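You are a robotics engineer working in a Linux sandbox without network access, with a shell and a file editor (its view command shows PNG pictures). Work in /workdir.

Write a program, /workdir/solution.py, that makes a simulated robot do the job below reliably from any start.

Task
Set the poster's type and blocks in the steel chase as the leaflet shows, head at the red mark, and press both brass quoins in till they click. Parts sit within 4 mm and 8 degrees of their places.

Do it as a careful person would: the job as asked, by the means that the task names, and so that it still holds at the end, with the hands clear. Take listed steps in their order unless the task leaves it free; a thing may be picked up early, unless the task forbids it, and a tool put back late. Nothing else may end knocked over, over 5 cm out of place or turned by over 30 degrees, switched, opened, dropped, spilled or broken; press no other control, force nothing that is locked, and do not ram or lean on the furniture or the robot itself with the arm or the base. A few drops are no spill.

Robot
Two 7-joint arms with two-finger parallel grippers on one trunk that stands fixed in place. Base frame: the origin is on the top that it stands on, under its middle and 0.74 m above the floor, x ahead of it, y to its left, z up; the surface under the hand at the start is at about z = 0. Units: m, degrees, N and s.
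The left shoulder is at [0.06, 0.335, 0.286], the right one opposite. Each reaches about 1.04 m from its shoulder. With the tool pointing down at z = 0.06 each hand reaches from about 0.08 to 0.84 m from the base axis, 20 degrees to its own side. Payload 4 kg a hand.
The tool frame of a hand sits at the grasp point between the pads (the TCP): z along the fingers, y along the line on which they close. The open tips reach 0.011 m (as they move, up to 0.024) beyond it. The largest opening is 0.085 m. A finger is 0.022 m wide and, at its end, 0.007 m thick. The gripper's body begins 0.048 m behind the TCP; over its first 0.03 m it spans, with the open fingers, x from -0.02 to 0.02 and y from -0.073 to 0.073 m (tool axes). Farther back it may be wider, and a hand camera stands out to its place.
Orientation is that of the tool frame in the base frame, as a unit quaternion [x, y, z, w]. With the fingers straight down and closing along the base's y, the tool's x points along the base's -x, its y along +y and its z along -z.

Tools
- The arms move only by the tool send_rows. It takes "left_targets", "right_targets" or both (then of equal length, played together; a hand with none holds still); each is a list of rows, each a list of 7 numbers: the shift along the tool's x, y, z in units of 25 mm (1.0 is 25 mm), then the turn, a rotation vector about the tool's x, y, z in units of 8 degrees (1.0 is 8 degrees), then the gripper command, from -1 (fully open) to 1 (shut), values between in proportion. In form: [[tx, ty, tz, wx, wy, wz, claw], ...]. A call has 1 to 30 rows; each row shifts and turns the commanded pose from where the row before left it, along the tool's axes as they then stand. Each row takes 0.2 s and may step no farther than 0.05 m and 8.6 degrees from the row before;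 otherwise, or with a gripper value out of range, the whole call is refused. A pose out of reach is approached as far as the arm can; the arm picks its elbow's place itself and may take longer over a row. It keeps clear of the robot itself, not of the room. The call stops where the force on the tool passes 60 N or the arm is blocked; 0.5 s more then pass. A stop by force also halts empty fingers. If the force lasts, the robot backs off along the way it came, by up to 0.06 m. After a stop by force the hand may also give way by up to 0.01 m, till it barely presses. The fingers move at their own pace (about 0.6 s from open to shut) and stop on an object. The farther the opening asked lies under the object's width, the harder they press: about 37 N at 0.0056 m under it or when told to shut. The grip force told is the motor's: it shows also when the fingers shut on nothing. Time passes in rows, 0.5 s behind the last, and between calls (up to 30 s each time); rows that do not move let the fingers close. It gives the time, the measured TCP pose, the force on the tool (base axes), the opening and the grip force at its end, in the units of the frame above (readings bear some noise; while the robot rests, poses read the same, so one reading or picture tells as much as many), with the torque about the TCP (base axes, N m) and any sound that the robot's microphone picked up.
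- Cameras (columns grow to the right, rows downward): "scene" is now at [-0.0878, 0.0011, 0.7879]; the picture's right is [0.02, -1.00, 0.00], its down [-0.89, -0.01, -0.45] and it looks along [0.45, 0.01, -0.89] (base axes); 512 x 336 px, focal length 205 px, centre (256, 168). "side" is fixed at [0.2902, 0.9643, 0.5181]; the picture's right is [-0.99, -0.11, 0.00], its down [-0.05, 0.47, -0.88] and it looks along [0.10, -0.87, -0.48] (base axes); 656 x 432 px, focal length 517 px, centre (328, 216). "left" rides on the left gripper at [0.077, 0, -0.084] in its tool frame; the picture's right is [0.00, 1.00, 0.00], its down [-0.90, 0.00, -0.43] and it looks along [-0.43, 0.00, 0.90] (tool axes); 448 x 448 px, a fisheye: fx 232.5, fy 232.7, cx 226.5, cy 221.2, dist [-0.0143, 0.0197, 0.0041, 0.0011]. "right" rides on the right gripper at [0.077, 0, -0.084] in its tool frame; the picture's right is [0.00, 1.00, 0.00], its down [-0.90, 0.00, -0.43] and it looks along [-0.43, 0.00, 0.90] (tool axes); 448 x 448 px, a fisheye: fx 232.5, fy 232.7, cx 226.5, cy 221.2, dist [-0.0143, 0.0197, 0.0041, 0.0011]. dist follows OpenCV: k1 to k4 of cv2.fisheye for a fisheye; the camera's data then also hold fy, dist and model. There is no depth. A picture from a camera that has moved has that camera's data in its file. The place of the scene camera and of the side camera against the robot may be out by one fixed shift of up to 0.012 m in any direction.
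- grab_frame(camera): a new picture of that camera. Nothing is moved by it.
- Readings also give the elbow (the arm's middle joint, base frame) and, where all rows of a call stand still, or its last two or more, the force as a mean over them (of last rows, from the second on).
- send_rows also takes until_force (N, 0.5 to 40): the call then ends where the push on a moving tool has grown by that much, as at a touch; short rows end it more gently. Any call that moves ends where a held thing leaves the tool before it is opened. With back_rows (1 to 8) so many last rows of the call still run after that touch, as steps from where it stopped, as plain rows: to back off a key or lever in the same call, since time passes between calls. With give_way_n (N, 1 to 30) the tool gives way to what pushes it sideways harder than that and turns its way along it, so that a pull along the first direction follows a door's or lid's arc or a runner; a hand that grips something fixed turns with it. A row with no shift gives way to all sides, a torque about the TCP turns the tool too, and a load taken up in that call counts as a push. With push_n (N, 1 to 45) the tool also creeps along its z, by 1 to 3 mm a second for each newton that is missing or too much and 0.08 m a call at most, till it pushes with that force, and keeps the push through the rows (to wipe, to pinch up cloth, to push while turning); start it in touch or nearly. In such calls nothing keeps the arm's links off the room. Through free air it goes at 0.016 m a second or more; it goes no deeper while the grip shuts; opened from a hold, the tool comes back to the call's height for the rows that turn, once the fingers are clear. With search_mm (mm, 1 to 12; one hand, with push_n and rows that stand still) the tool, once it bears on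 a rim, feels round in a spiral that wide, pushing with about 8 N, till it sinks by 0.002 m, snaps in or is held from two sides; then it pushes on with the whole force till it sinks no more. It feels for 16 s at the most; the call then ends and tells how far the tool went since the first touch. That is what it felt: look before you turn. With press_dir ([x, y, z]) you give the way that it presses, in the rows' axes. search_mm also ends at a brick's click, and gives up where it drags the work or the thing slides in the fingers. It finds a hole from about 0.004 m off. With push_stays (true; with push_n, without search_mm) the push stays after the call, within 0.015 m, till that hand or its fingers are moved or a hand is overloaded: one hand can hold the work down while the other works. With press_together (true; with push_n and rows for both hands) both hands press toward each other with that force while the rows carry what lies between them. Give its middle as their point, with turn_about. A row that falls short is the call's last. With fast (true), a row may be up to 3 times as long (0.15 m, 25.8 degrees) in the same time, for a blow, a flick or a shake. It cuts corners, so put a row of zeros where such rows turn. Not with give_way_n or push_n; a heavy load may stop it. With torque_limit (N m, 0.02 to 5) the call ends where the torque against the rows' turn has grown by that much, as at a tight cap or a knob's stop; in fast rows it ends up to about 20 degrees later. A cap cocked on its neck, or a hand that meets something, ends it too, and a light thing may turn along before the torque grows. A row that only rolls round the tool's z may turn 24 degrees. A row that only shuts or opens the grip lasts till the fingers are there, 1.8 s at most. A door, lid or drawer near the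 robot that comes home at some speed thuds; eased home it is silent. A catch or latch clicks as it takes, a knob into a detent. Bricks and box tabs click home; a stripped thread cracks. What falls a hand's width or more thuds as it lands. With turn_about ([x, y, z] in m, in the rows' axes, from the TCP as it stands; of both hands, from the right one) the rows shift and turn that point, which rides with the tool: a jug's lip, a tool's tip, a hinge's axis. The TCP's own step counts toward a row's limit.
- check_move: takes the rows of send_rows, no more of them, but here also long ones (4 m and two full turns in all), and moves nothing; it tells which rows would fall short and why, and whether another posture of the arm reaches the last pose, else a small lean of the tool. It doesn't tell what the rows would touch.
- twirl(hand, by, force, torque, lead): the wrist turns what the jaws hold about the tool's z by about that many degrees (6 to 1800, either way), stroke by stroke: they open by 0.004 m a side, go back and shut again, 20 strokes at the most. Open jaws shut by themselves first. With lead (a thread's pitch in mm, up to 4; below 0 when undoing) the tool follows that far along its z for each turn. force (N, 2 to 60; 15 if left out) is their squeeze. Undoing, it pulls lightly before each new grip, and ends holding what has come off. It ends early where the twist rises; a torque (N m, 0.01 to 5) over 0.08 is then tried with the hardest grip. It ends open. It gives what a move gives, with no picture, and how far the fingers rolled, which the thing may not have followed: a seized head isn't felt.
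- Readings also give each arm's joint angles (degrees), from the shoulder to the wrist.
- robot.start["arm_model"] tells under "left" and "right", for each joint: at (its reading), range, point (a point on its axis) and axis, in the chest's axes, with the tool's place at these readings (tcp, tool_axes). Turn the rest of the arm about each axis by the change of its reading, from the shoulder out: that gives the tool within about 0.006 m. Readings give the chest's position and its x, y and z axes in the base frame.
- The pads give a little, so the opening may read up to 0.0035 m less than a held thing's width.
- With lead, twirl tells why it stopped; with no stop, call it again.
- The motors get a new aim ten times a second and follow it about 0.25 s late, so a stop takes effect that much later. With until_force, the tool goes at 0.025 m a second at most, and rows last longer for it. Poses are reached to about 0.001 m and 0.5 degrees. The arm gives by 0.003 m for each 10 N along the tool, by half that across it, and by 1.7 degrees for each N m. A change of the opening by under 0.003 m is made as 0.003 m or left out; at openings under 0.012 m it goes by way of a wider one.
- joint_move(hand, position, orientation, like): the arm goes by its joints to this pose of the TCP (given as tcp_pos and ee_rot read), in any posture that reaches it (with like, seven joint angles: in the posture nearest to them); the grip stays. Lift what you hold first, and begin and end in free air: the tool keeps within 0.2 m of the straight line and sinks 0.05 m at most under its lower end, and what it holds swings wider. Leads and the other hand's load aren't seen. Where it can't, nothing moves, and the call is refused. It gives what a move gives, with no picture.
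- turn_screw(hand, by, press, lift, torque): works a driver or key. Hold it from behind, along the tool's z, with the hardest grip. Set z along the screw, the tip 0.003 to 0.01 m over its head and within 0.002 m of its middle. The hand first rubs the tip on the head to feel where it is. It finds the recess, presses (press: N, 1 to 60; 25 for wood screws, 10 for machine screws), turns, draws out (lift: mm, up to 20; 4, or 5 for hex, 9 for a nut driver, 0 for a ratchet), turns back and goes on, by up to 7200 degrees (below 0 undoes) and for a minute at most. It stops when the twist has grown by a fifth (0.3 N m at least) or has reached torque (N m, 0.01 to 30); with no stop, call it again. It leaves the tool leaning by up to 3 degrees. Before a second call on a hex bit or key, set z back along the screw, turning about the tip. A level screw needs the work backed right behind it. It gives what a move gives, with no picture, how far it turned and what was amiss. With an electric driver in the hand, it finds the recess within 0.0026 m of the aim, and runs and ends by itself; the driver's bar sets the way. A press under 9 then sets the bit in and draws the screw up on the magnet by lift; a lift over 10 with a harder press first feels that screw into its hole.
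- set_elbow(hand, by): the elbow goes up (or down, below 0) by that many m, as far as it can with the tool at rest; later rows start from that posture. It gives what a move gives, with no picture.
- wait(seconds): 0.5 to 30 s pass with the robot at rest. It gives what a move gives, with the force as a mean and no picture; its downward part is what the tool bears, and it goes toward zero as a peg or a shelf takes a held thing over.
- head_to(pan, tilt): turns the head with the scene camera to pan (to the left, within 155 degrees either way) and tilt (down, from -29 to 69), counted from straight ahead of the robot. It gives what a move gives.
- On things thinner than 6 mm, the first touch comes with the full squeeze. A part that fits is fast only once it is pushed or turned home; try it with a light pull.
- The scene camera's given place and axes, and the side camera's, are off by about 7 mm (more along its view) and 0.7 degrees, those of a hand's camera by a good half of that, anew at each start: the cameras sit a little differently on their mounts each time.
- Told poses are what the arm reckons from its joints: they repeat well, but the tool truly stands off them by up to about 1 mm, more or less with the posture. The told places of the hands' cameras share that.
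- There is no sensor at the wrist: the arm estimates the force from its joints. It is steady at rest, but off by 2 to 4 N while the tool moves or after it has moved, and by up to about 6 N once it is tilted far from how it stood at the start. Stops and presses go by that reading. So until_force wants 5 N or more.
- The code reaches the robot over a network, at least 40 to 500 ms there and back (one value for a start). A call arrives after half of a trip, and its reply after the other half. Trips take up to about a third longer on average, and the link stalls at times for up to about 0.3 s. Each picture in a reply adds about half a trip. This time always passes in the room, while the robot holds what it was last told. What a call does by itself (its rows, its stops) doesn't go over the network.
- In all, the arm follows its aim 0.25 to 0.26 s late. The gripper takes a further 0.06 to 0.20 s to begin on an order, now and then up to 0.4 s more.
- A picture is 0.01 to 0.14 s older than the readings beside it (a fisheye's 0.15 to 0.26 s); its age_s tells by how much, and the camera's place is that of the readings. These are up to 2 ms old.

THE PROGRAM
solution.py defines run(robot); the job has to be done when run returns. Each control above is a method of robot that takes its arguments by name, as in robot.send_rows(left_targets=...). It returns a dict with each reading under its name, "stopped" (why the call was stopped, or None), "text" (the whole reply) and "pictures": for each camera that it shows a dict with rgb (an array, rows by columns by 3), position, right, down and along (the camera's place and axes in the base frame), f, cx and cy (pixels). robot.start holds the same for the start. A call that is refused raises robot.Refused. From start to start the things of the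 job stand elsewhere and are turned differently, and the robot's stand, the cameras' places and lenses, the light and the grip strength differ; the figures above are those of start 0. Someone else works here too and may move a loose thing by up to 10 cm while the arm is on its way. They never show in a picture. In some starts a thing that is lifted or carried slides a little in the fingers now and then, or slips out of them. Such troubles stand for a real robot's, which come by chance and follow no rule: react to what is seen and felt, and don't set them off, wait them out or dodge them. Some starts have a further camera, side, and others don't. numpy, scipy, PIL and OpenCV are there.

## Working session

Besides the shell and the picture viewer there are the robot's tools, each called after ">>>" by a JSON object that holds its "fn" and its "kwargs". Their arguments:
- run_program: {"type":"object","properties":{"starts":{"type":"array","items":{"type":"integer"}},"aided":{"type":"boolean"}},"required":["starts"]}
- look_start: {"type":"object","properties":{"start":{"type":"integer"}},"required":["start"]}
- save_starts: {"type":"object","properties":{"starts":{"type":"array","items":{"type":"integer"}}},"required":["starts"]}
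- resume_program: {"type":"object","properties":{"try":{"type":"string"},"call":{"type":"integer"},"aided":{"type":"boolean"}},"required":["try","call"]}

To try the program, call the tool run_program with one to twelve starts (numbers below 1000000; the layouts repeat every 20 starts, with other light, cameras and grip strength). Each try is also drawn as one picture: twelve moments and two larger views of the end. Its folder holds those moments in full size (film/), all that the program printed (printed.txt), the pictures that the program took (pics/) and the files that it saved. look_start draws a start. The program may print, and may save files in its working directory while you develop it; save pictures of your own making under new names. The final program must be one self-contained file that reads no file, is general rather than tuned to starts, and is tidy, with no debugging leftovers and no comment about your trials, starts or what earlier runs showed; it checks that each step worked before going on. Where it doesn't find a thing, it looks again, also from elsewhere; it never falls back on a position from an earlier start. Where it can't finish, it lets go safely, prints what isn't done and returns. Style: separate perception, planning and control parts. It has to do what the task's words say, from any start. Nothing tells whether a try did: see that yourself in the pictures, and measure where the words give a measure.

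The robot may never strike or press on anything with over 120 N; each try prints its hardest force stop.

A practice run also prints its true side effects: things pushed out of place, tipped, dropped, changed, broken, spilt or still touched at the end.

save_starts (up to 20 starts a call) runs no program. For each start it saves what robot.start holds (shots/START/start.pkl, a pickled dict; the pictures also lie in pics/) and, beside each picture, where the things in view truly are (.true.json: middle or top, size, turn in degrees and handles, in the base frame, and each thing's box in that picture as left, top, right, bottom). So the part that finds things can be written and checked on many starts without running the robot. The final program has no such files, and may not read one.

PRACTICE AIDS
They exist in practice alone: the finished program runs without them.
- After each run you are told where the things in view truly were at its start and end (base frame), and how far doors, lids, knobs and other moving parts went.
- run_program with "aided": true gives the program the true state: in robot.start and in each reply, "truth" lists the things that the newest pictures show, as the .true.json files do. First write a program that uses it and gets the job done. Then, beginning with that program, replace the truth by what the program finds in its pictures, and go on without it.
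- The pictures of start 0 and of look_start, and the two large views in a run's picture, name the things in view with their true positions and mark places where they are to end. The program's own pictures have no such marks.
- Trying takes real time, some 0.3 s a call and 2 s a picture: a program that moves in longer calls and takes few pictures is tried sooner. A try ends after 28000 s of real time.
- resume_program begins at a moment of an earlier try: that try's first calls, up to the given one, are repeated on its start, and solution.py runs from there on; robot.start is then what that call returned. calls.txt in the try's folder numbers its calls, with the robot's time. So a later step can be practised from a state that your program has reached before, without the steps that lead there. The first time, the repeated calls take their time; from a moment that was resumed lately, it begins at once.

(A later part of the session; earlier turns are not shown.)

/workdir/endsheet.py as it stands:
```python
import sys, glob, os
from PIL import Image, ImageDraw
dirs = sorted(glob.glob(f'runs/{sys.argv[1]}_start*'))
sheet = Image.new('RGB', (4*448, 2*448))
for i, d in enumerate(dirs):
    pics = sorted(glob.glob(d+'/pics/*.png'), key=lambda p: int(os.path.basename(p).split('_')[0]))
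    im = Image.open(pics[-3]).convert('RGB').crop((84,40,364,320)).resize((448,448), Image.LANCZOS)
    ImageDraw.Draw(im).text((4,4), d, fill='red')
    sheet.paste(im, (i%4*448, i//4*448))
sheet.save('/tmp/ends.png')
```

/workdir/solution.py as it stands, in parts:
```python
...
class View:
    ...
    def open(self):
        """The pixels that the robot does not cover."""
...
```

```bash
cd /workdir && python3 endsheet.py 046
cat > /tmp/full.py <<'E'
import glob, os
from PIL import Image, ImageDraw
dirs = sorted(glob.glob('runs/04[456]_start*'))
for d in dirs:
    pics = sorted(glob.glob(d+'/pics/*.png'), key=lambda p: int(os.path.basename(p).split('_')[0]))
    print(d, len(pics), [os.path.basename(p) for p in pics[-12:]])
E
python3 /tmp/full.py | cut -c1-260
for d in runs/04[456]_start*; do echo "$d $(md5sum < $d/solution.py | cut -c1-8) slips=$(grep -c 'left the tool' $d/printed.txt) other=$(grep 'again' $d/printed.txt | grep -vc 'left the tool') clicks=$(grep -ci click $d/calls.txt) thuds=$(grep -ci thud $d/calls.txt)"; done; tail -5 runs/046_start419/calls.txt | cut -c1-200
```

```text
runs/044_start400 112 ['573_left.png', '581_left.png', '586_left.png', '599_right.png', '605_right.png', '612_right.png', '619_right.png', '626_right.png', '632_right.png', '642_right.png', '645_right.png', '648_right.png']
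runs/044_start401 113 ['587_right.png', '594_right.png', '599_right.png', '610_right.png', '615_right.png', '622_right.png', '629_right.png', '637_right.png', '642_right.png', '652_right.png', '655_right.png', '658_right.png']
runs/044_start402 113 ['601_right.png', '609_right.png', '614_right.png', '624_right.png', '631_right.png', '639_right.png', '646_right.png', '653_right.png', '658_right.png', '668_right.png', '671_right.png', '675_right.png']
runs/044_start403 116 ['600_right.png', '603_right.png', '606_right.png', '609_right.png', '614_right.png', '622_right.png', '630_right.png', '637_right.png', '642_right.png', '652_right.png', '656_right.png', '659_right.png']
runs/044_start404 106 ['551_left.png', '557_right.png', '565_right.png', '574_left.png', '579_left.png', '594_right.png', '601_right.png', '608_right.png', '613_right.png', '624_right.png', '627_right.png', '630_right.png']
runs/044_start405 128 ['673_right.png', '681_right.png', '690_right.png', '693_right.png', '696_right.png', '699_right.png', '706_right.png', '713_right.png', '719_right.png', '729_right.png', '732_right.png', '735_right.png']
runs/044_start406 110 ['573_left.png', '579_right.png', '586_right.png', '593_right.png', '599_right.png', '610_right.png', '617_right.png', '624_right.png', '630_right.png', '640_right.png', '643_right.png', '646_right.png']
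runs/045_start407 109 ['543_right.png', '548_right.png', '559_right.png', '564_right.png', '567_right.png', '574_right.png', '583_right.png', '590_right.png', '595_right.png', '605_right.png', '608_right.png', '612_right.png']
runs/045_start408 122 ['635_left.png', '642_left.png', '647_left.png', '661_right.png', '666_right.png', '673_right.png', '680_right.png', '687_right.png', '693_right.png', '703_right.png', '706_right.png', '709_right.png']
runs/045_start409 112 ['567_right.png', '574_right.png', '580_right.png', '590_right.png', '595_right.png', '602_right.png', '610_right.png', '617_right.png', '622_right.png', '637_right.png', '640_right.png', '643_right.png']
runs/045_start410 105 ['544_left.png', '550_right.png', '558_right.png', '565_right.png', '570_right.png', '581_right.png', '589_right.png', '596_right.png', '601_right.png', '611_right.png', '615_right.png', '618_right.png']
runs/045_start411 116 ['600_right.png', '607_right.png', '612_right.png', '623_right.png', '628_right.png', '635_right.png', '642_right.png', '650_right.png', '655_right.png', '665_right.png', '668_right.png', '671_right.png']
runs/045_start412 130 ['686_right.png', '693_right.png', '698_right.png', '710_right.png', '715_right.png', '723_right.png', '730_right.png', '737_right.png', '742_right.png', '753_right.png', '756_right.png', '759_right.png']
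runs/045_start413 108 ['566_right.png', '573_right.png', '578_right.png', '588_right.png', '594_right.png', '601_right.png', '608_right.png', '615_right.png', '621_right.png', '631_right.png', '634_right.png', '637_right.png']
runs/046_start414 124 ['647_right.png', '650_right.png', '653_right.png', '656_right.png', '661_right.png', '668_right.png', '676_right.png', '683_right.png', '688_right.png', '698_right.png', '701_right.png', '704_right.png']
runs/046_start415 127 ['639_left.png', '646_left.png', '651_left.png', '665_right.png', '670_right.png', '677_right.png', '684_right.png', '691_right.png', '697_right.png', '707_right.png', '710_right.png', '713_right.png']
runs/046_start416 112 ['570_right.png', '578_right.png', '583_right.png', '593_right.png', '598_right.png', '606_right.png', '613_right.png', '620_right.png', '625_right.png', '636_right.png', '639_right.png', '642_right.png']
runs/046_start417 114 ['577_right.png', '584_left.png', '589_left.png', '597_left.png', '602_left.png', '616_right.png', '624_right.png', '631_right.png', '636_right.png', '646_right.png', '649_right.png', '652_right.png']
runs/046_start418 118 ['592_right.png', '599_right.png', '604_right.png', '619_right.png', '624_right.png', '631_right.png', '638_right.png', '646_right.png', '651_right.png', '661_right.png', '664_right.png', '667_right.png']
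runs/046_start419 121 ['621_left.png', '628_left.png', '633_left.png', '647_right.png', '652_right.png', '659_right.png', '664_right.png', '671_right.png', '677_right.png', '687_right.png', '690_right.png', '693_right.png']
runs/044_start400 92820be1 slips=0 other=0 clicks=0 thuds=0
runs/044_start401 92820be1 slips=0 other=0 clicks=0 thuds=0
runs/044_start402 92820be1 slips=0 other=0 clicks=0 thuds=0
runs/044_start403 92820be1 slips=0 other=0 clicks=0 thuds=0
runs/044_start404 92820be1 slips=0 other=0 clicks=0 thuds=0
runs/044_start405 92820be1 slips=1 other=0 clicks=0 thuds=0
runs/044_start406 92820be1 slips=0 other=0 clicks=0 thuds=0
runs/045_start407 92820be1 slips=0 other=0 clicks=0 thuds=0
runs/045_start408 92820be1 slips=2 other=0 clicks=0 thuds=0
runs/045_start409 92820be1 slips=0 other=0 clicks=0 thuds=0
runs/045_start410 92820be1 slips=0 other=0 clicks=0 thuds=0
runs/045_start411 92820be1 slips=2 other=0 clicks=0 thuds=0
runs/045_start412 92820be1 slips=2 other=1 clicks=0 thuds=0
runs/045_start413 92820be1 slips=0 other=0 clicks=0 thuds=0
runs/046_start414 92820be1 slips=2 other=0 clicks=0 thuds=0
runs/046_start415 92820be1 slips=1 other=0 clicks=0 thuds=0
runs/046_start416 92820be1 slips=0 other=0 clicks=0 thuds=0
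runs/046_start417 92820be1 slips=0 other=0 clicks=0 thuds=0
runs/046_start418 92820be1 slips=0 other=0 clicks=0 thuds=0
runs/046_start419 92820be1 slips=1 other=0 clicks=0 thuds=0
644 962.0 s grab_frame
645 963.9 s send_rows
646 964.8 s send_rows
647 964.9 s check_move
648 971.1 s send_rows
```

View /tmp/ends.png

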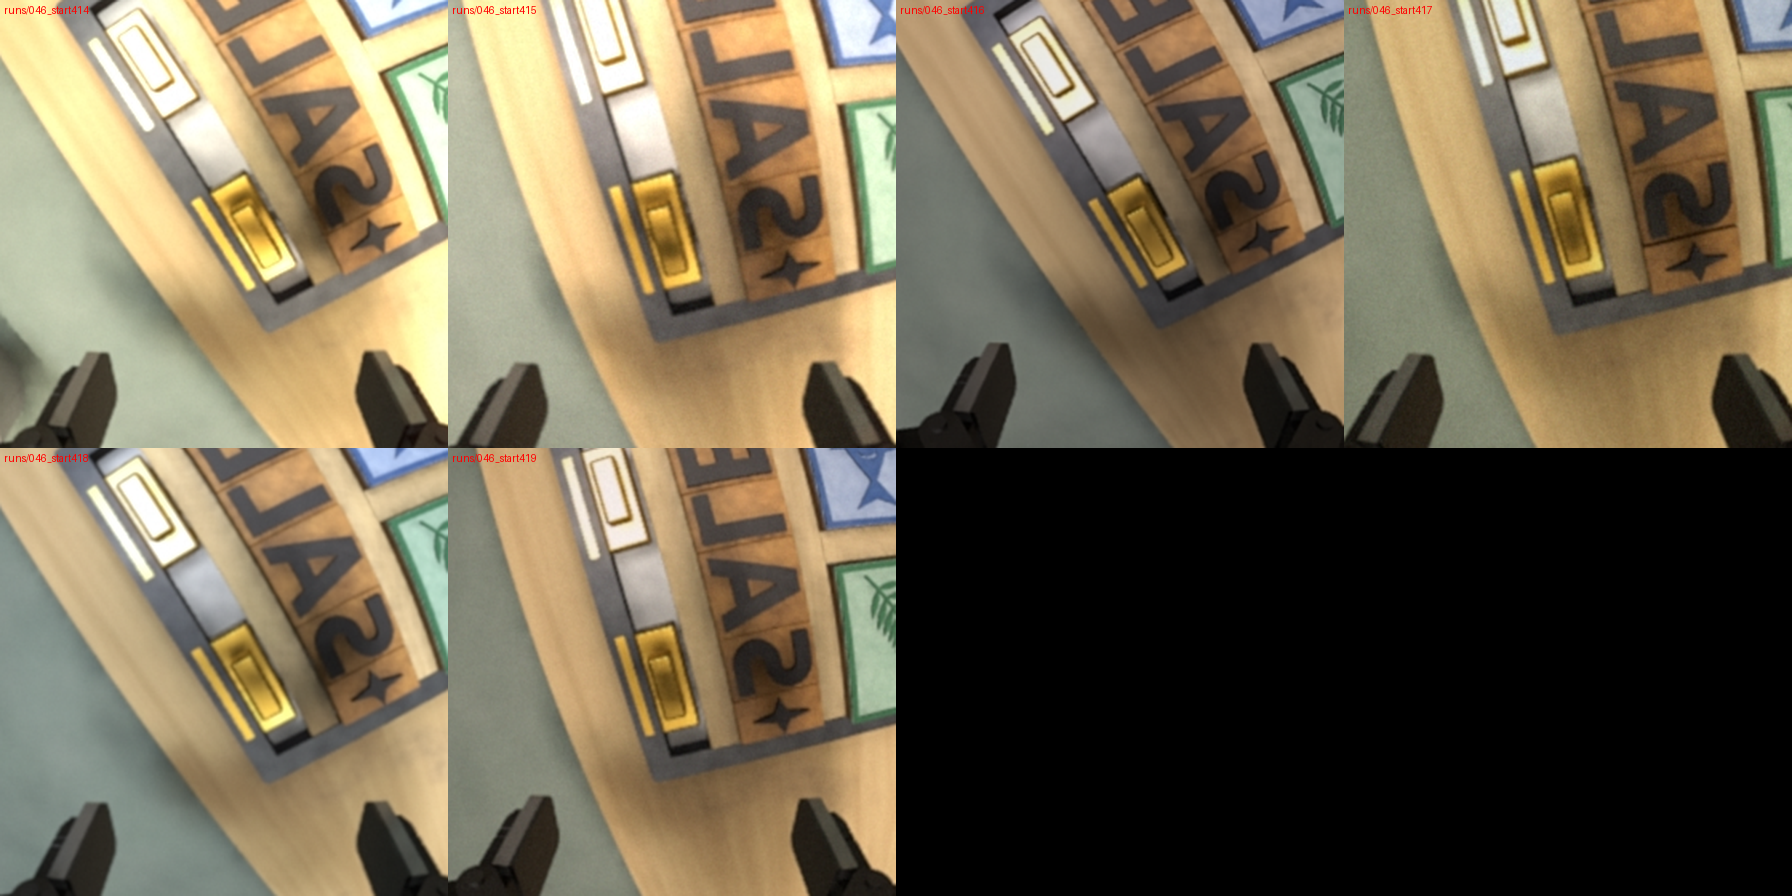

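```bash
cd /workdir && cat > /tmp/full.py <<'E'
import glob, os
from PIL import Image, ImageDraw
dirs = sorted(glob.glob('runs/04[456]_start*'))
S=380
sheet = Image.new('RGB', (5*S, 4*S))
for i,d in enumerate(dirs):
    pics = sorted(glob.glob(d+'/pics/*.png'), key=lambda p: int(os.path.basename(p).split('_')[0]))
    im = Image.open(pics[-2]).convert('RGB').crop((64,0,384,320)).resize((S,S), Image.LANCZOS)
    ImageDraw.Draw(im).text((4,S-14), d[-3:], fill='red')
    sheet.paste(im, (i%5*S, i//5*S))
sheet.save('/tmp/all.png')
E
python3 /tmp/full.py
md5sum solution.py; python3 -m py_compile solution.py && echo compiled
grep -nE "^\s*(import|from) " solution.py
grep -nEi "open\(|pickle|imwrite|\.save\(|np\.load|truth|debug|TODO|trial|start [0-9]|earlier run" solution.py
grep -n "print(" solution.py; grep -n -i "click" solution.py; sed -n 1,30p solution.py
```

```text
92820be112873b8822bab327bb25d3a5  solution.py
compiled
6:import contextlib
7:import functools
8:import itertools
9:import math
10:from collections import Counter, namedtuple
12:import cv2
13:import numpy as np
14:from scipy import ndimage
15:from scipy.spatial.transform import Rotation
434:    def open(self):
1559:def entry(slot, back, lift, room=SIDE_ROOM, trial=0):
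1565:        aside = (0, -0.9, 0.9)[trial]
1569:    right, firmer = CHASE.rim + 4.5, -0.7 * trial
1948:    def enter(self, move, slot, release, trial):
1952:        room = SIDE_ROOM + max(jutting + [0]) + trial
1953:        way = [seat @ step @ move.hold for step in entry(slot, *release, room, trial)]
1963:        for trial in range(3):
1970:            if self.check_chase([view], held) and self.enter(move, slot, release, trial):
2083:                print(f"Trying the {slot.shape.name} again:", str(setback).split(";")[0])
2094:            print("The hand could not be parked:", setback)
2104:        print("Stopped:", setback)
2109:        print("Not seen in place:", ", ".join(slot.shape.name for slot in amiss))
2111:        print("The forme is set and both quoins have clicked.")
1596:        self.head, self.clicked = Camera(), False
1605:        self.clicked |= any(sound in str(reply.get("heard")) for sound in ("snap", "click"))
1935:        """Presses the held quoin down till it clicks, trying harder and a little to either side if it does not."""
1938:            if not self.rig.clicked:
1943:            if self.rig.clicked:
1946:        return self.rig.clicked
2024:        self.rig.clicked, self.pushed[slot] = False, 0
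2048:                    self.rig.clicked if slot.shape.is_quoin else self.planner.pushes(part, slot)):
2111:        print("The forme is set and both quoins have clicked.")
"""Sets the poster forme in the steel chase and locks it with the two quoins.

Lengths are in millimetres and angles in degrees; a pose is a 4 x 4 matrix in the base frame.
The file has four parts: what the things look like, perception, planning and control.
"""
import contextlib
import functools
import itertools
import math
from collections import Counter, namedtuple

import cv2
import numpy as np
from scipy import ndimage
from scipy.spatial.transform import Rotation

X, Y, Z = np.eye(3)


def pose(rotation=np.eye(3), place=(0, 0, 0)):
    result = np.eye(4)
    result[:3, :3], result[:3, 3] = rotation, place
    return result


def shift(x=0.0, y=0.0, z=0.0):
    return pose(place=(x, y, z))


def turn(vector):
```

View /tmp/all.png

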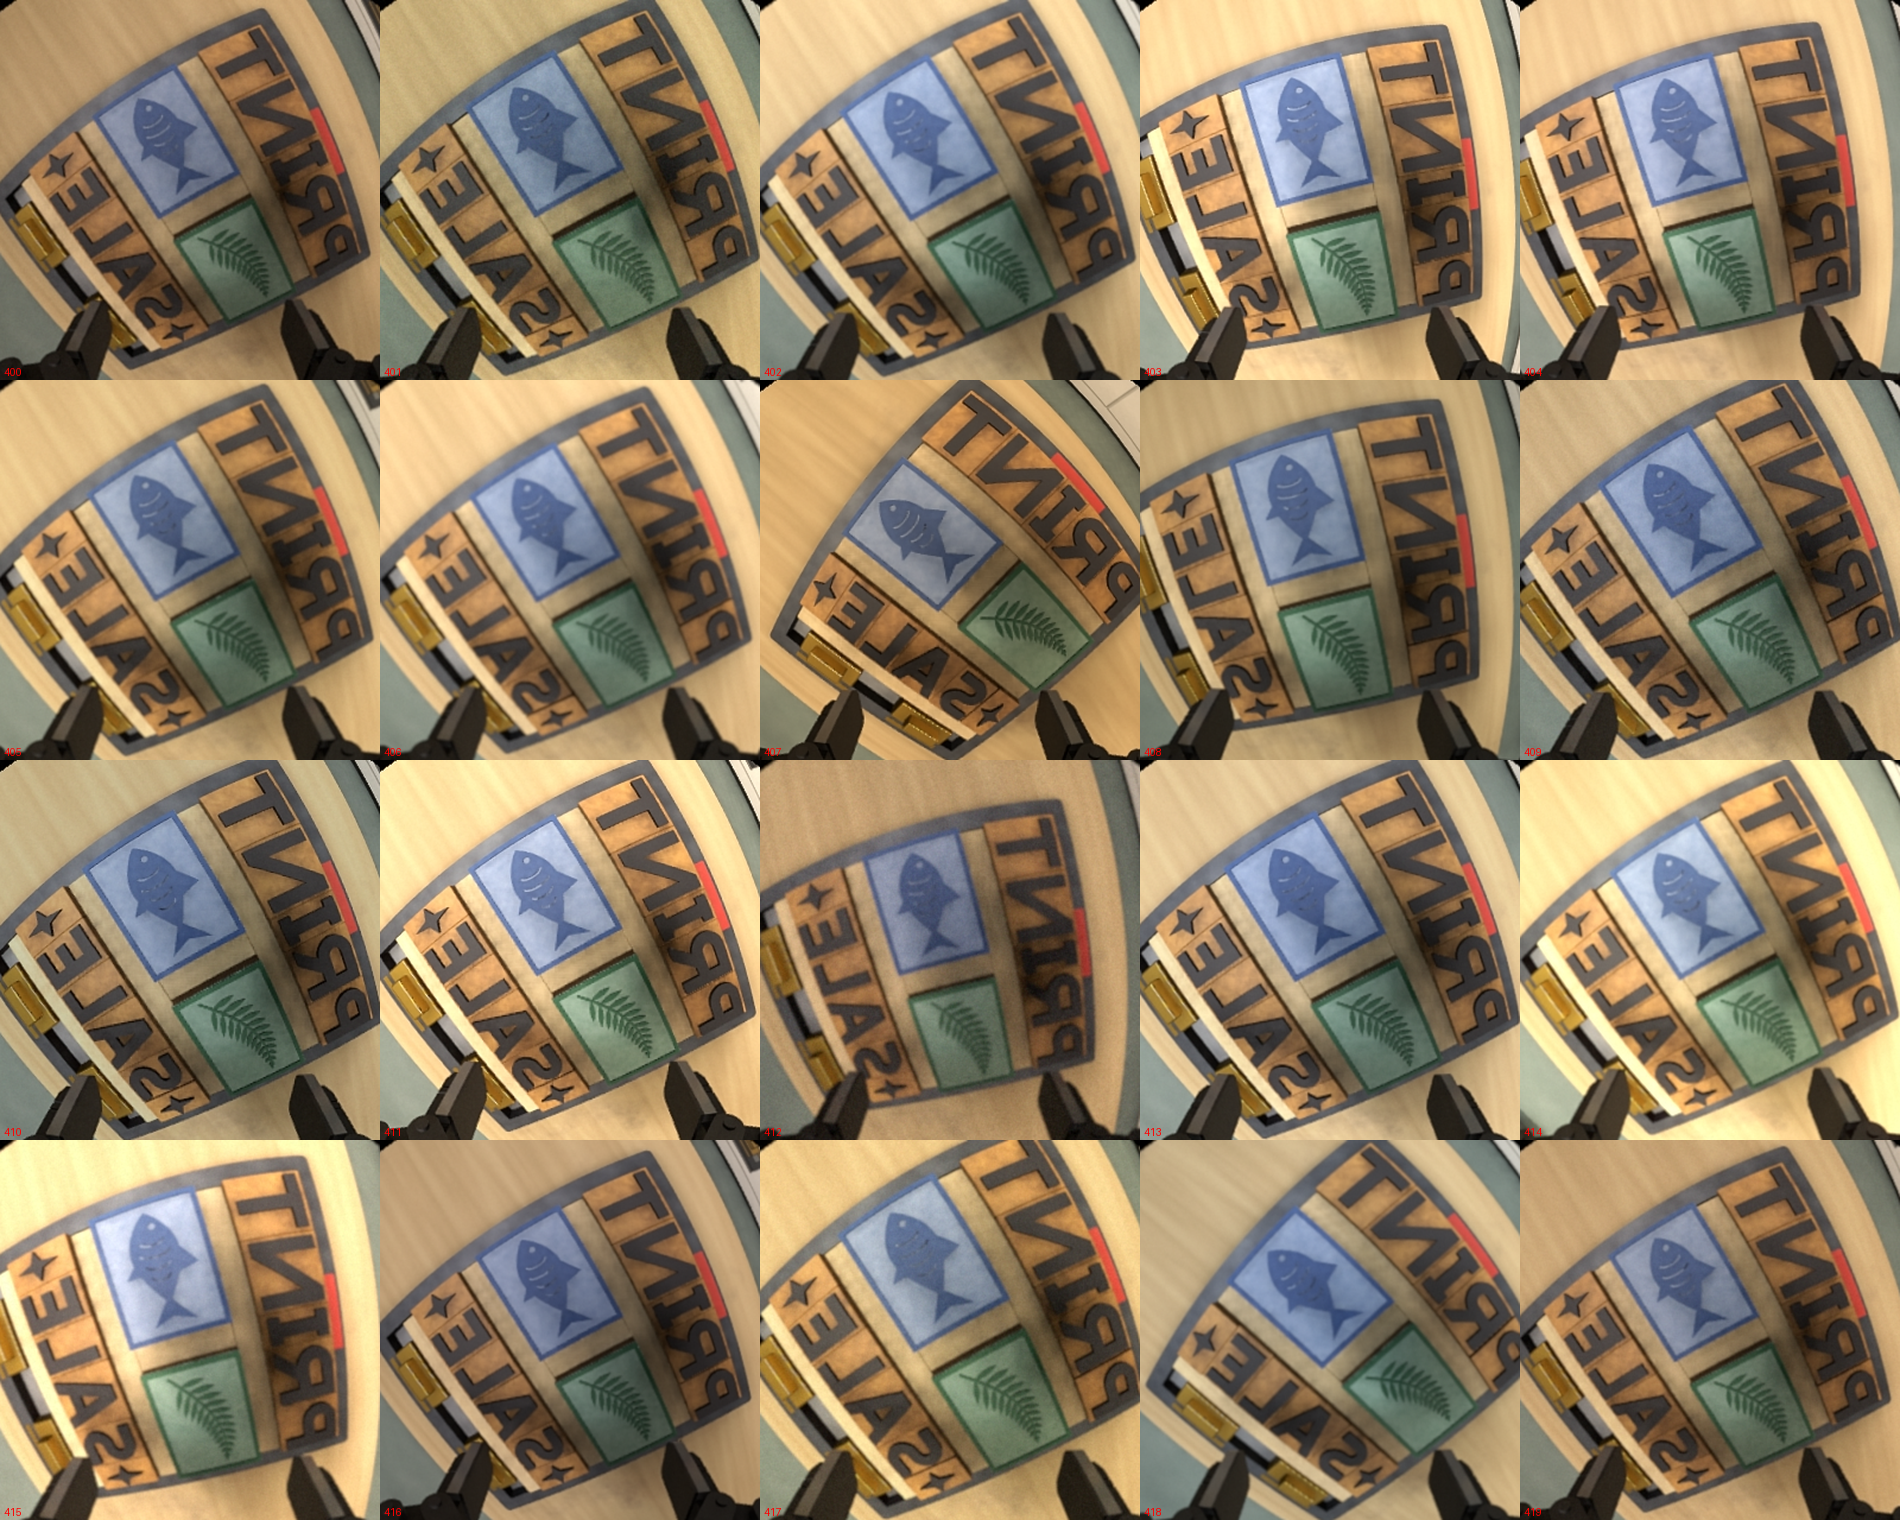

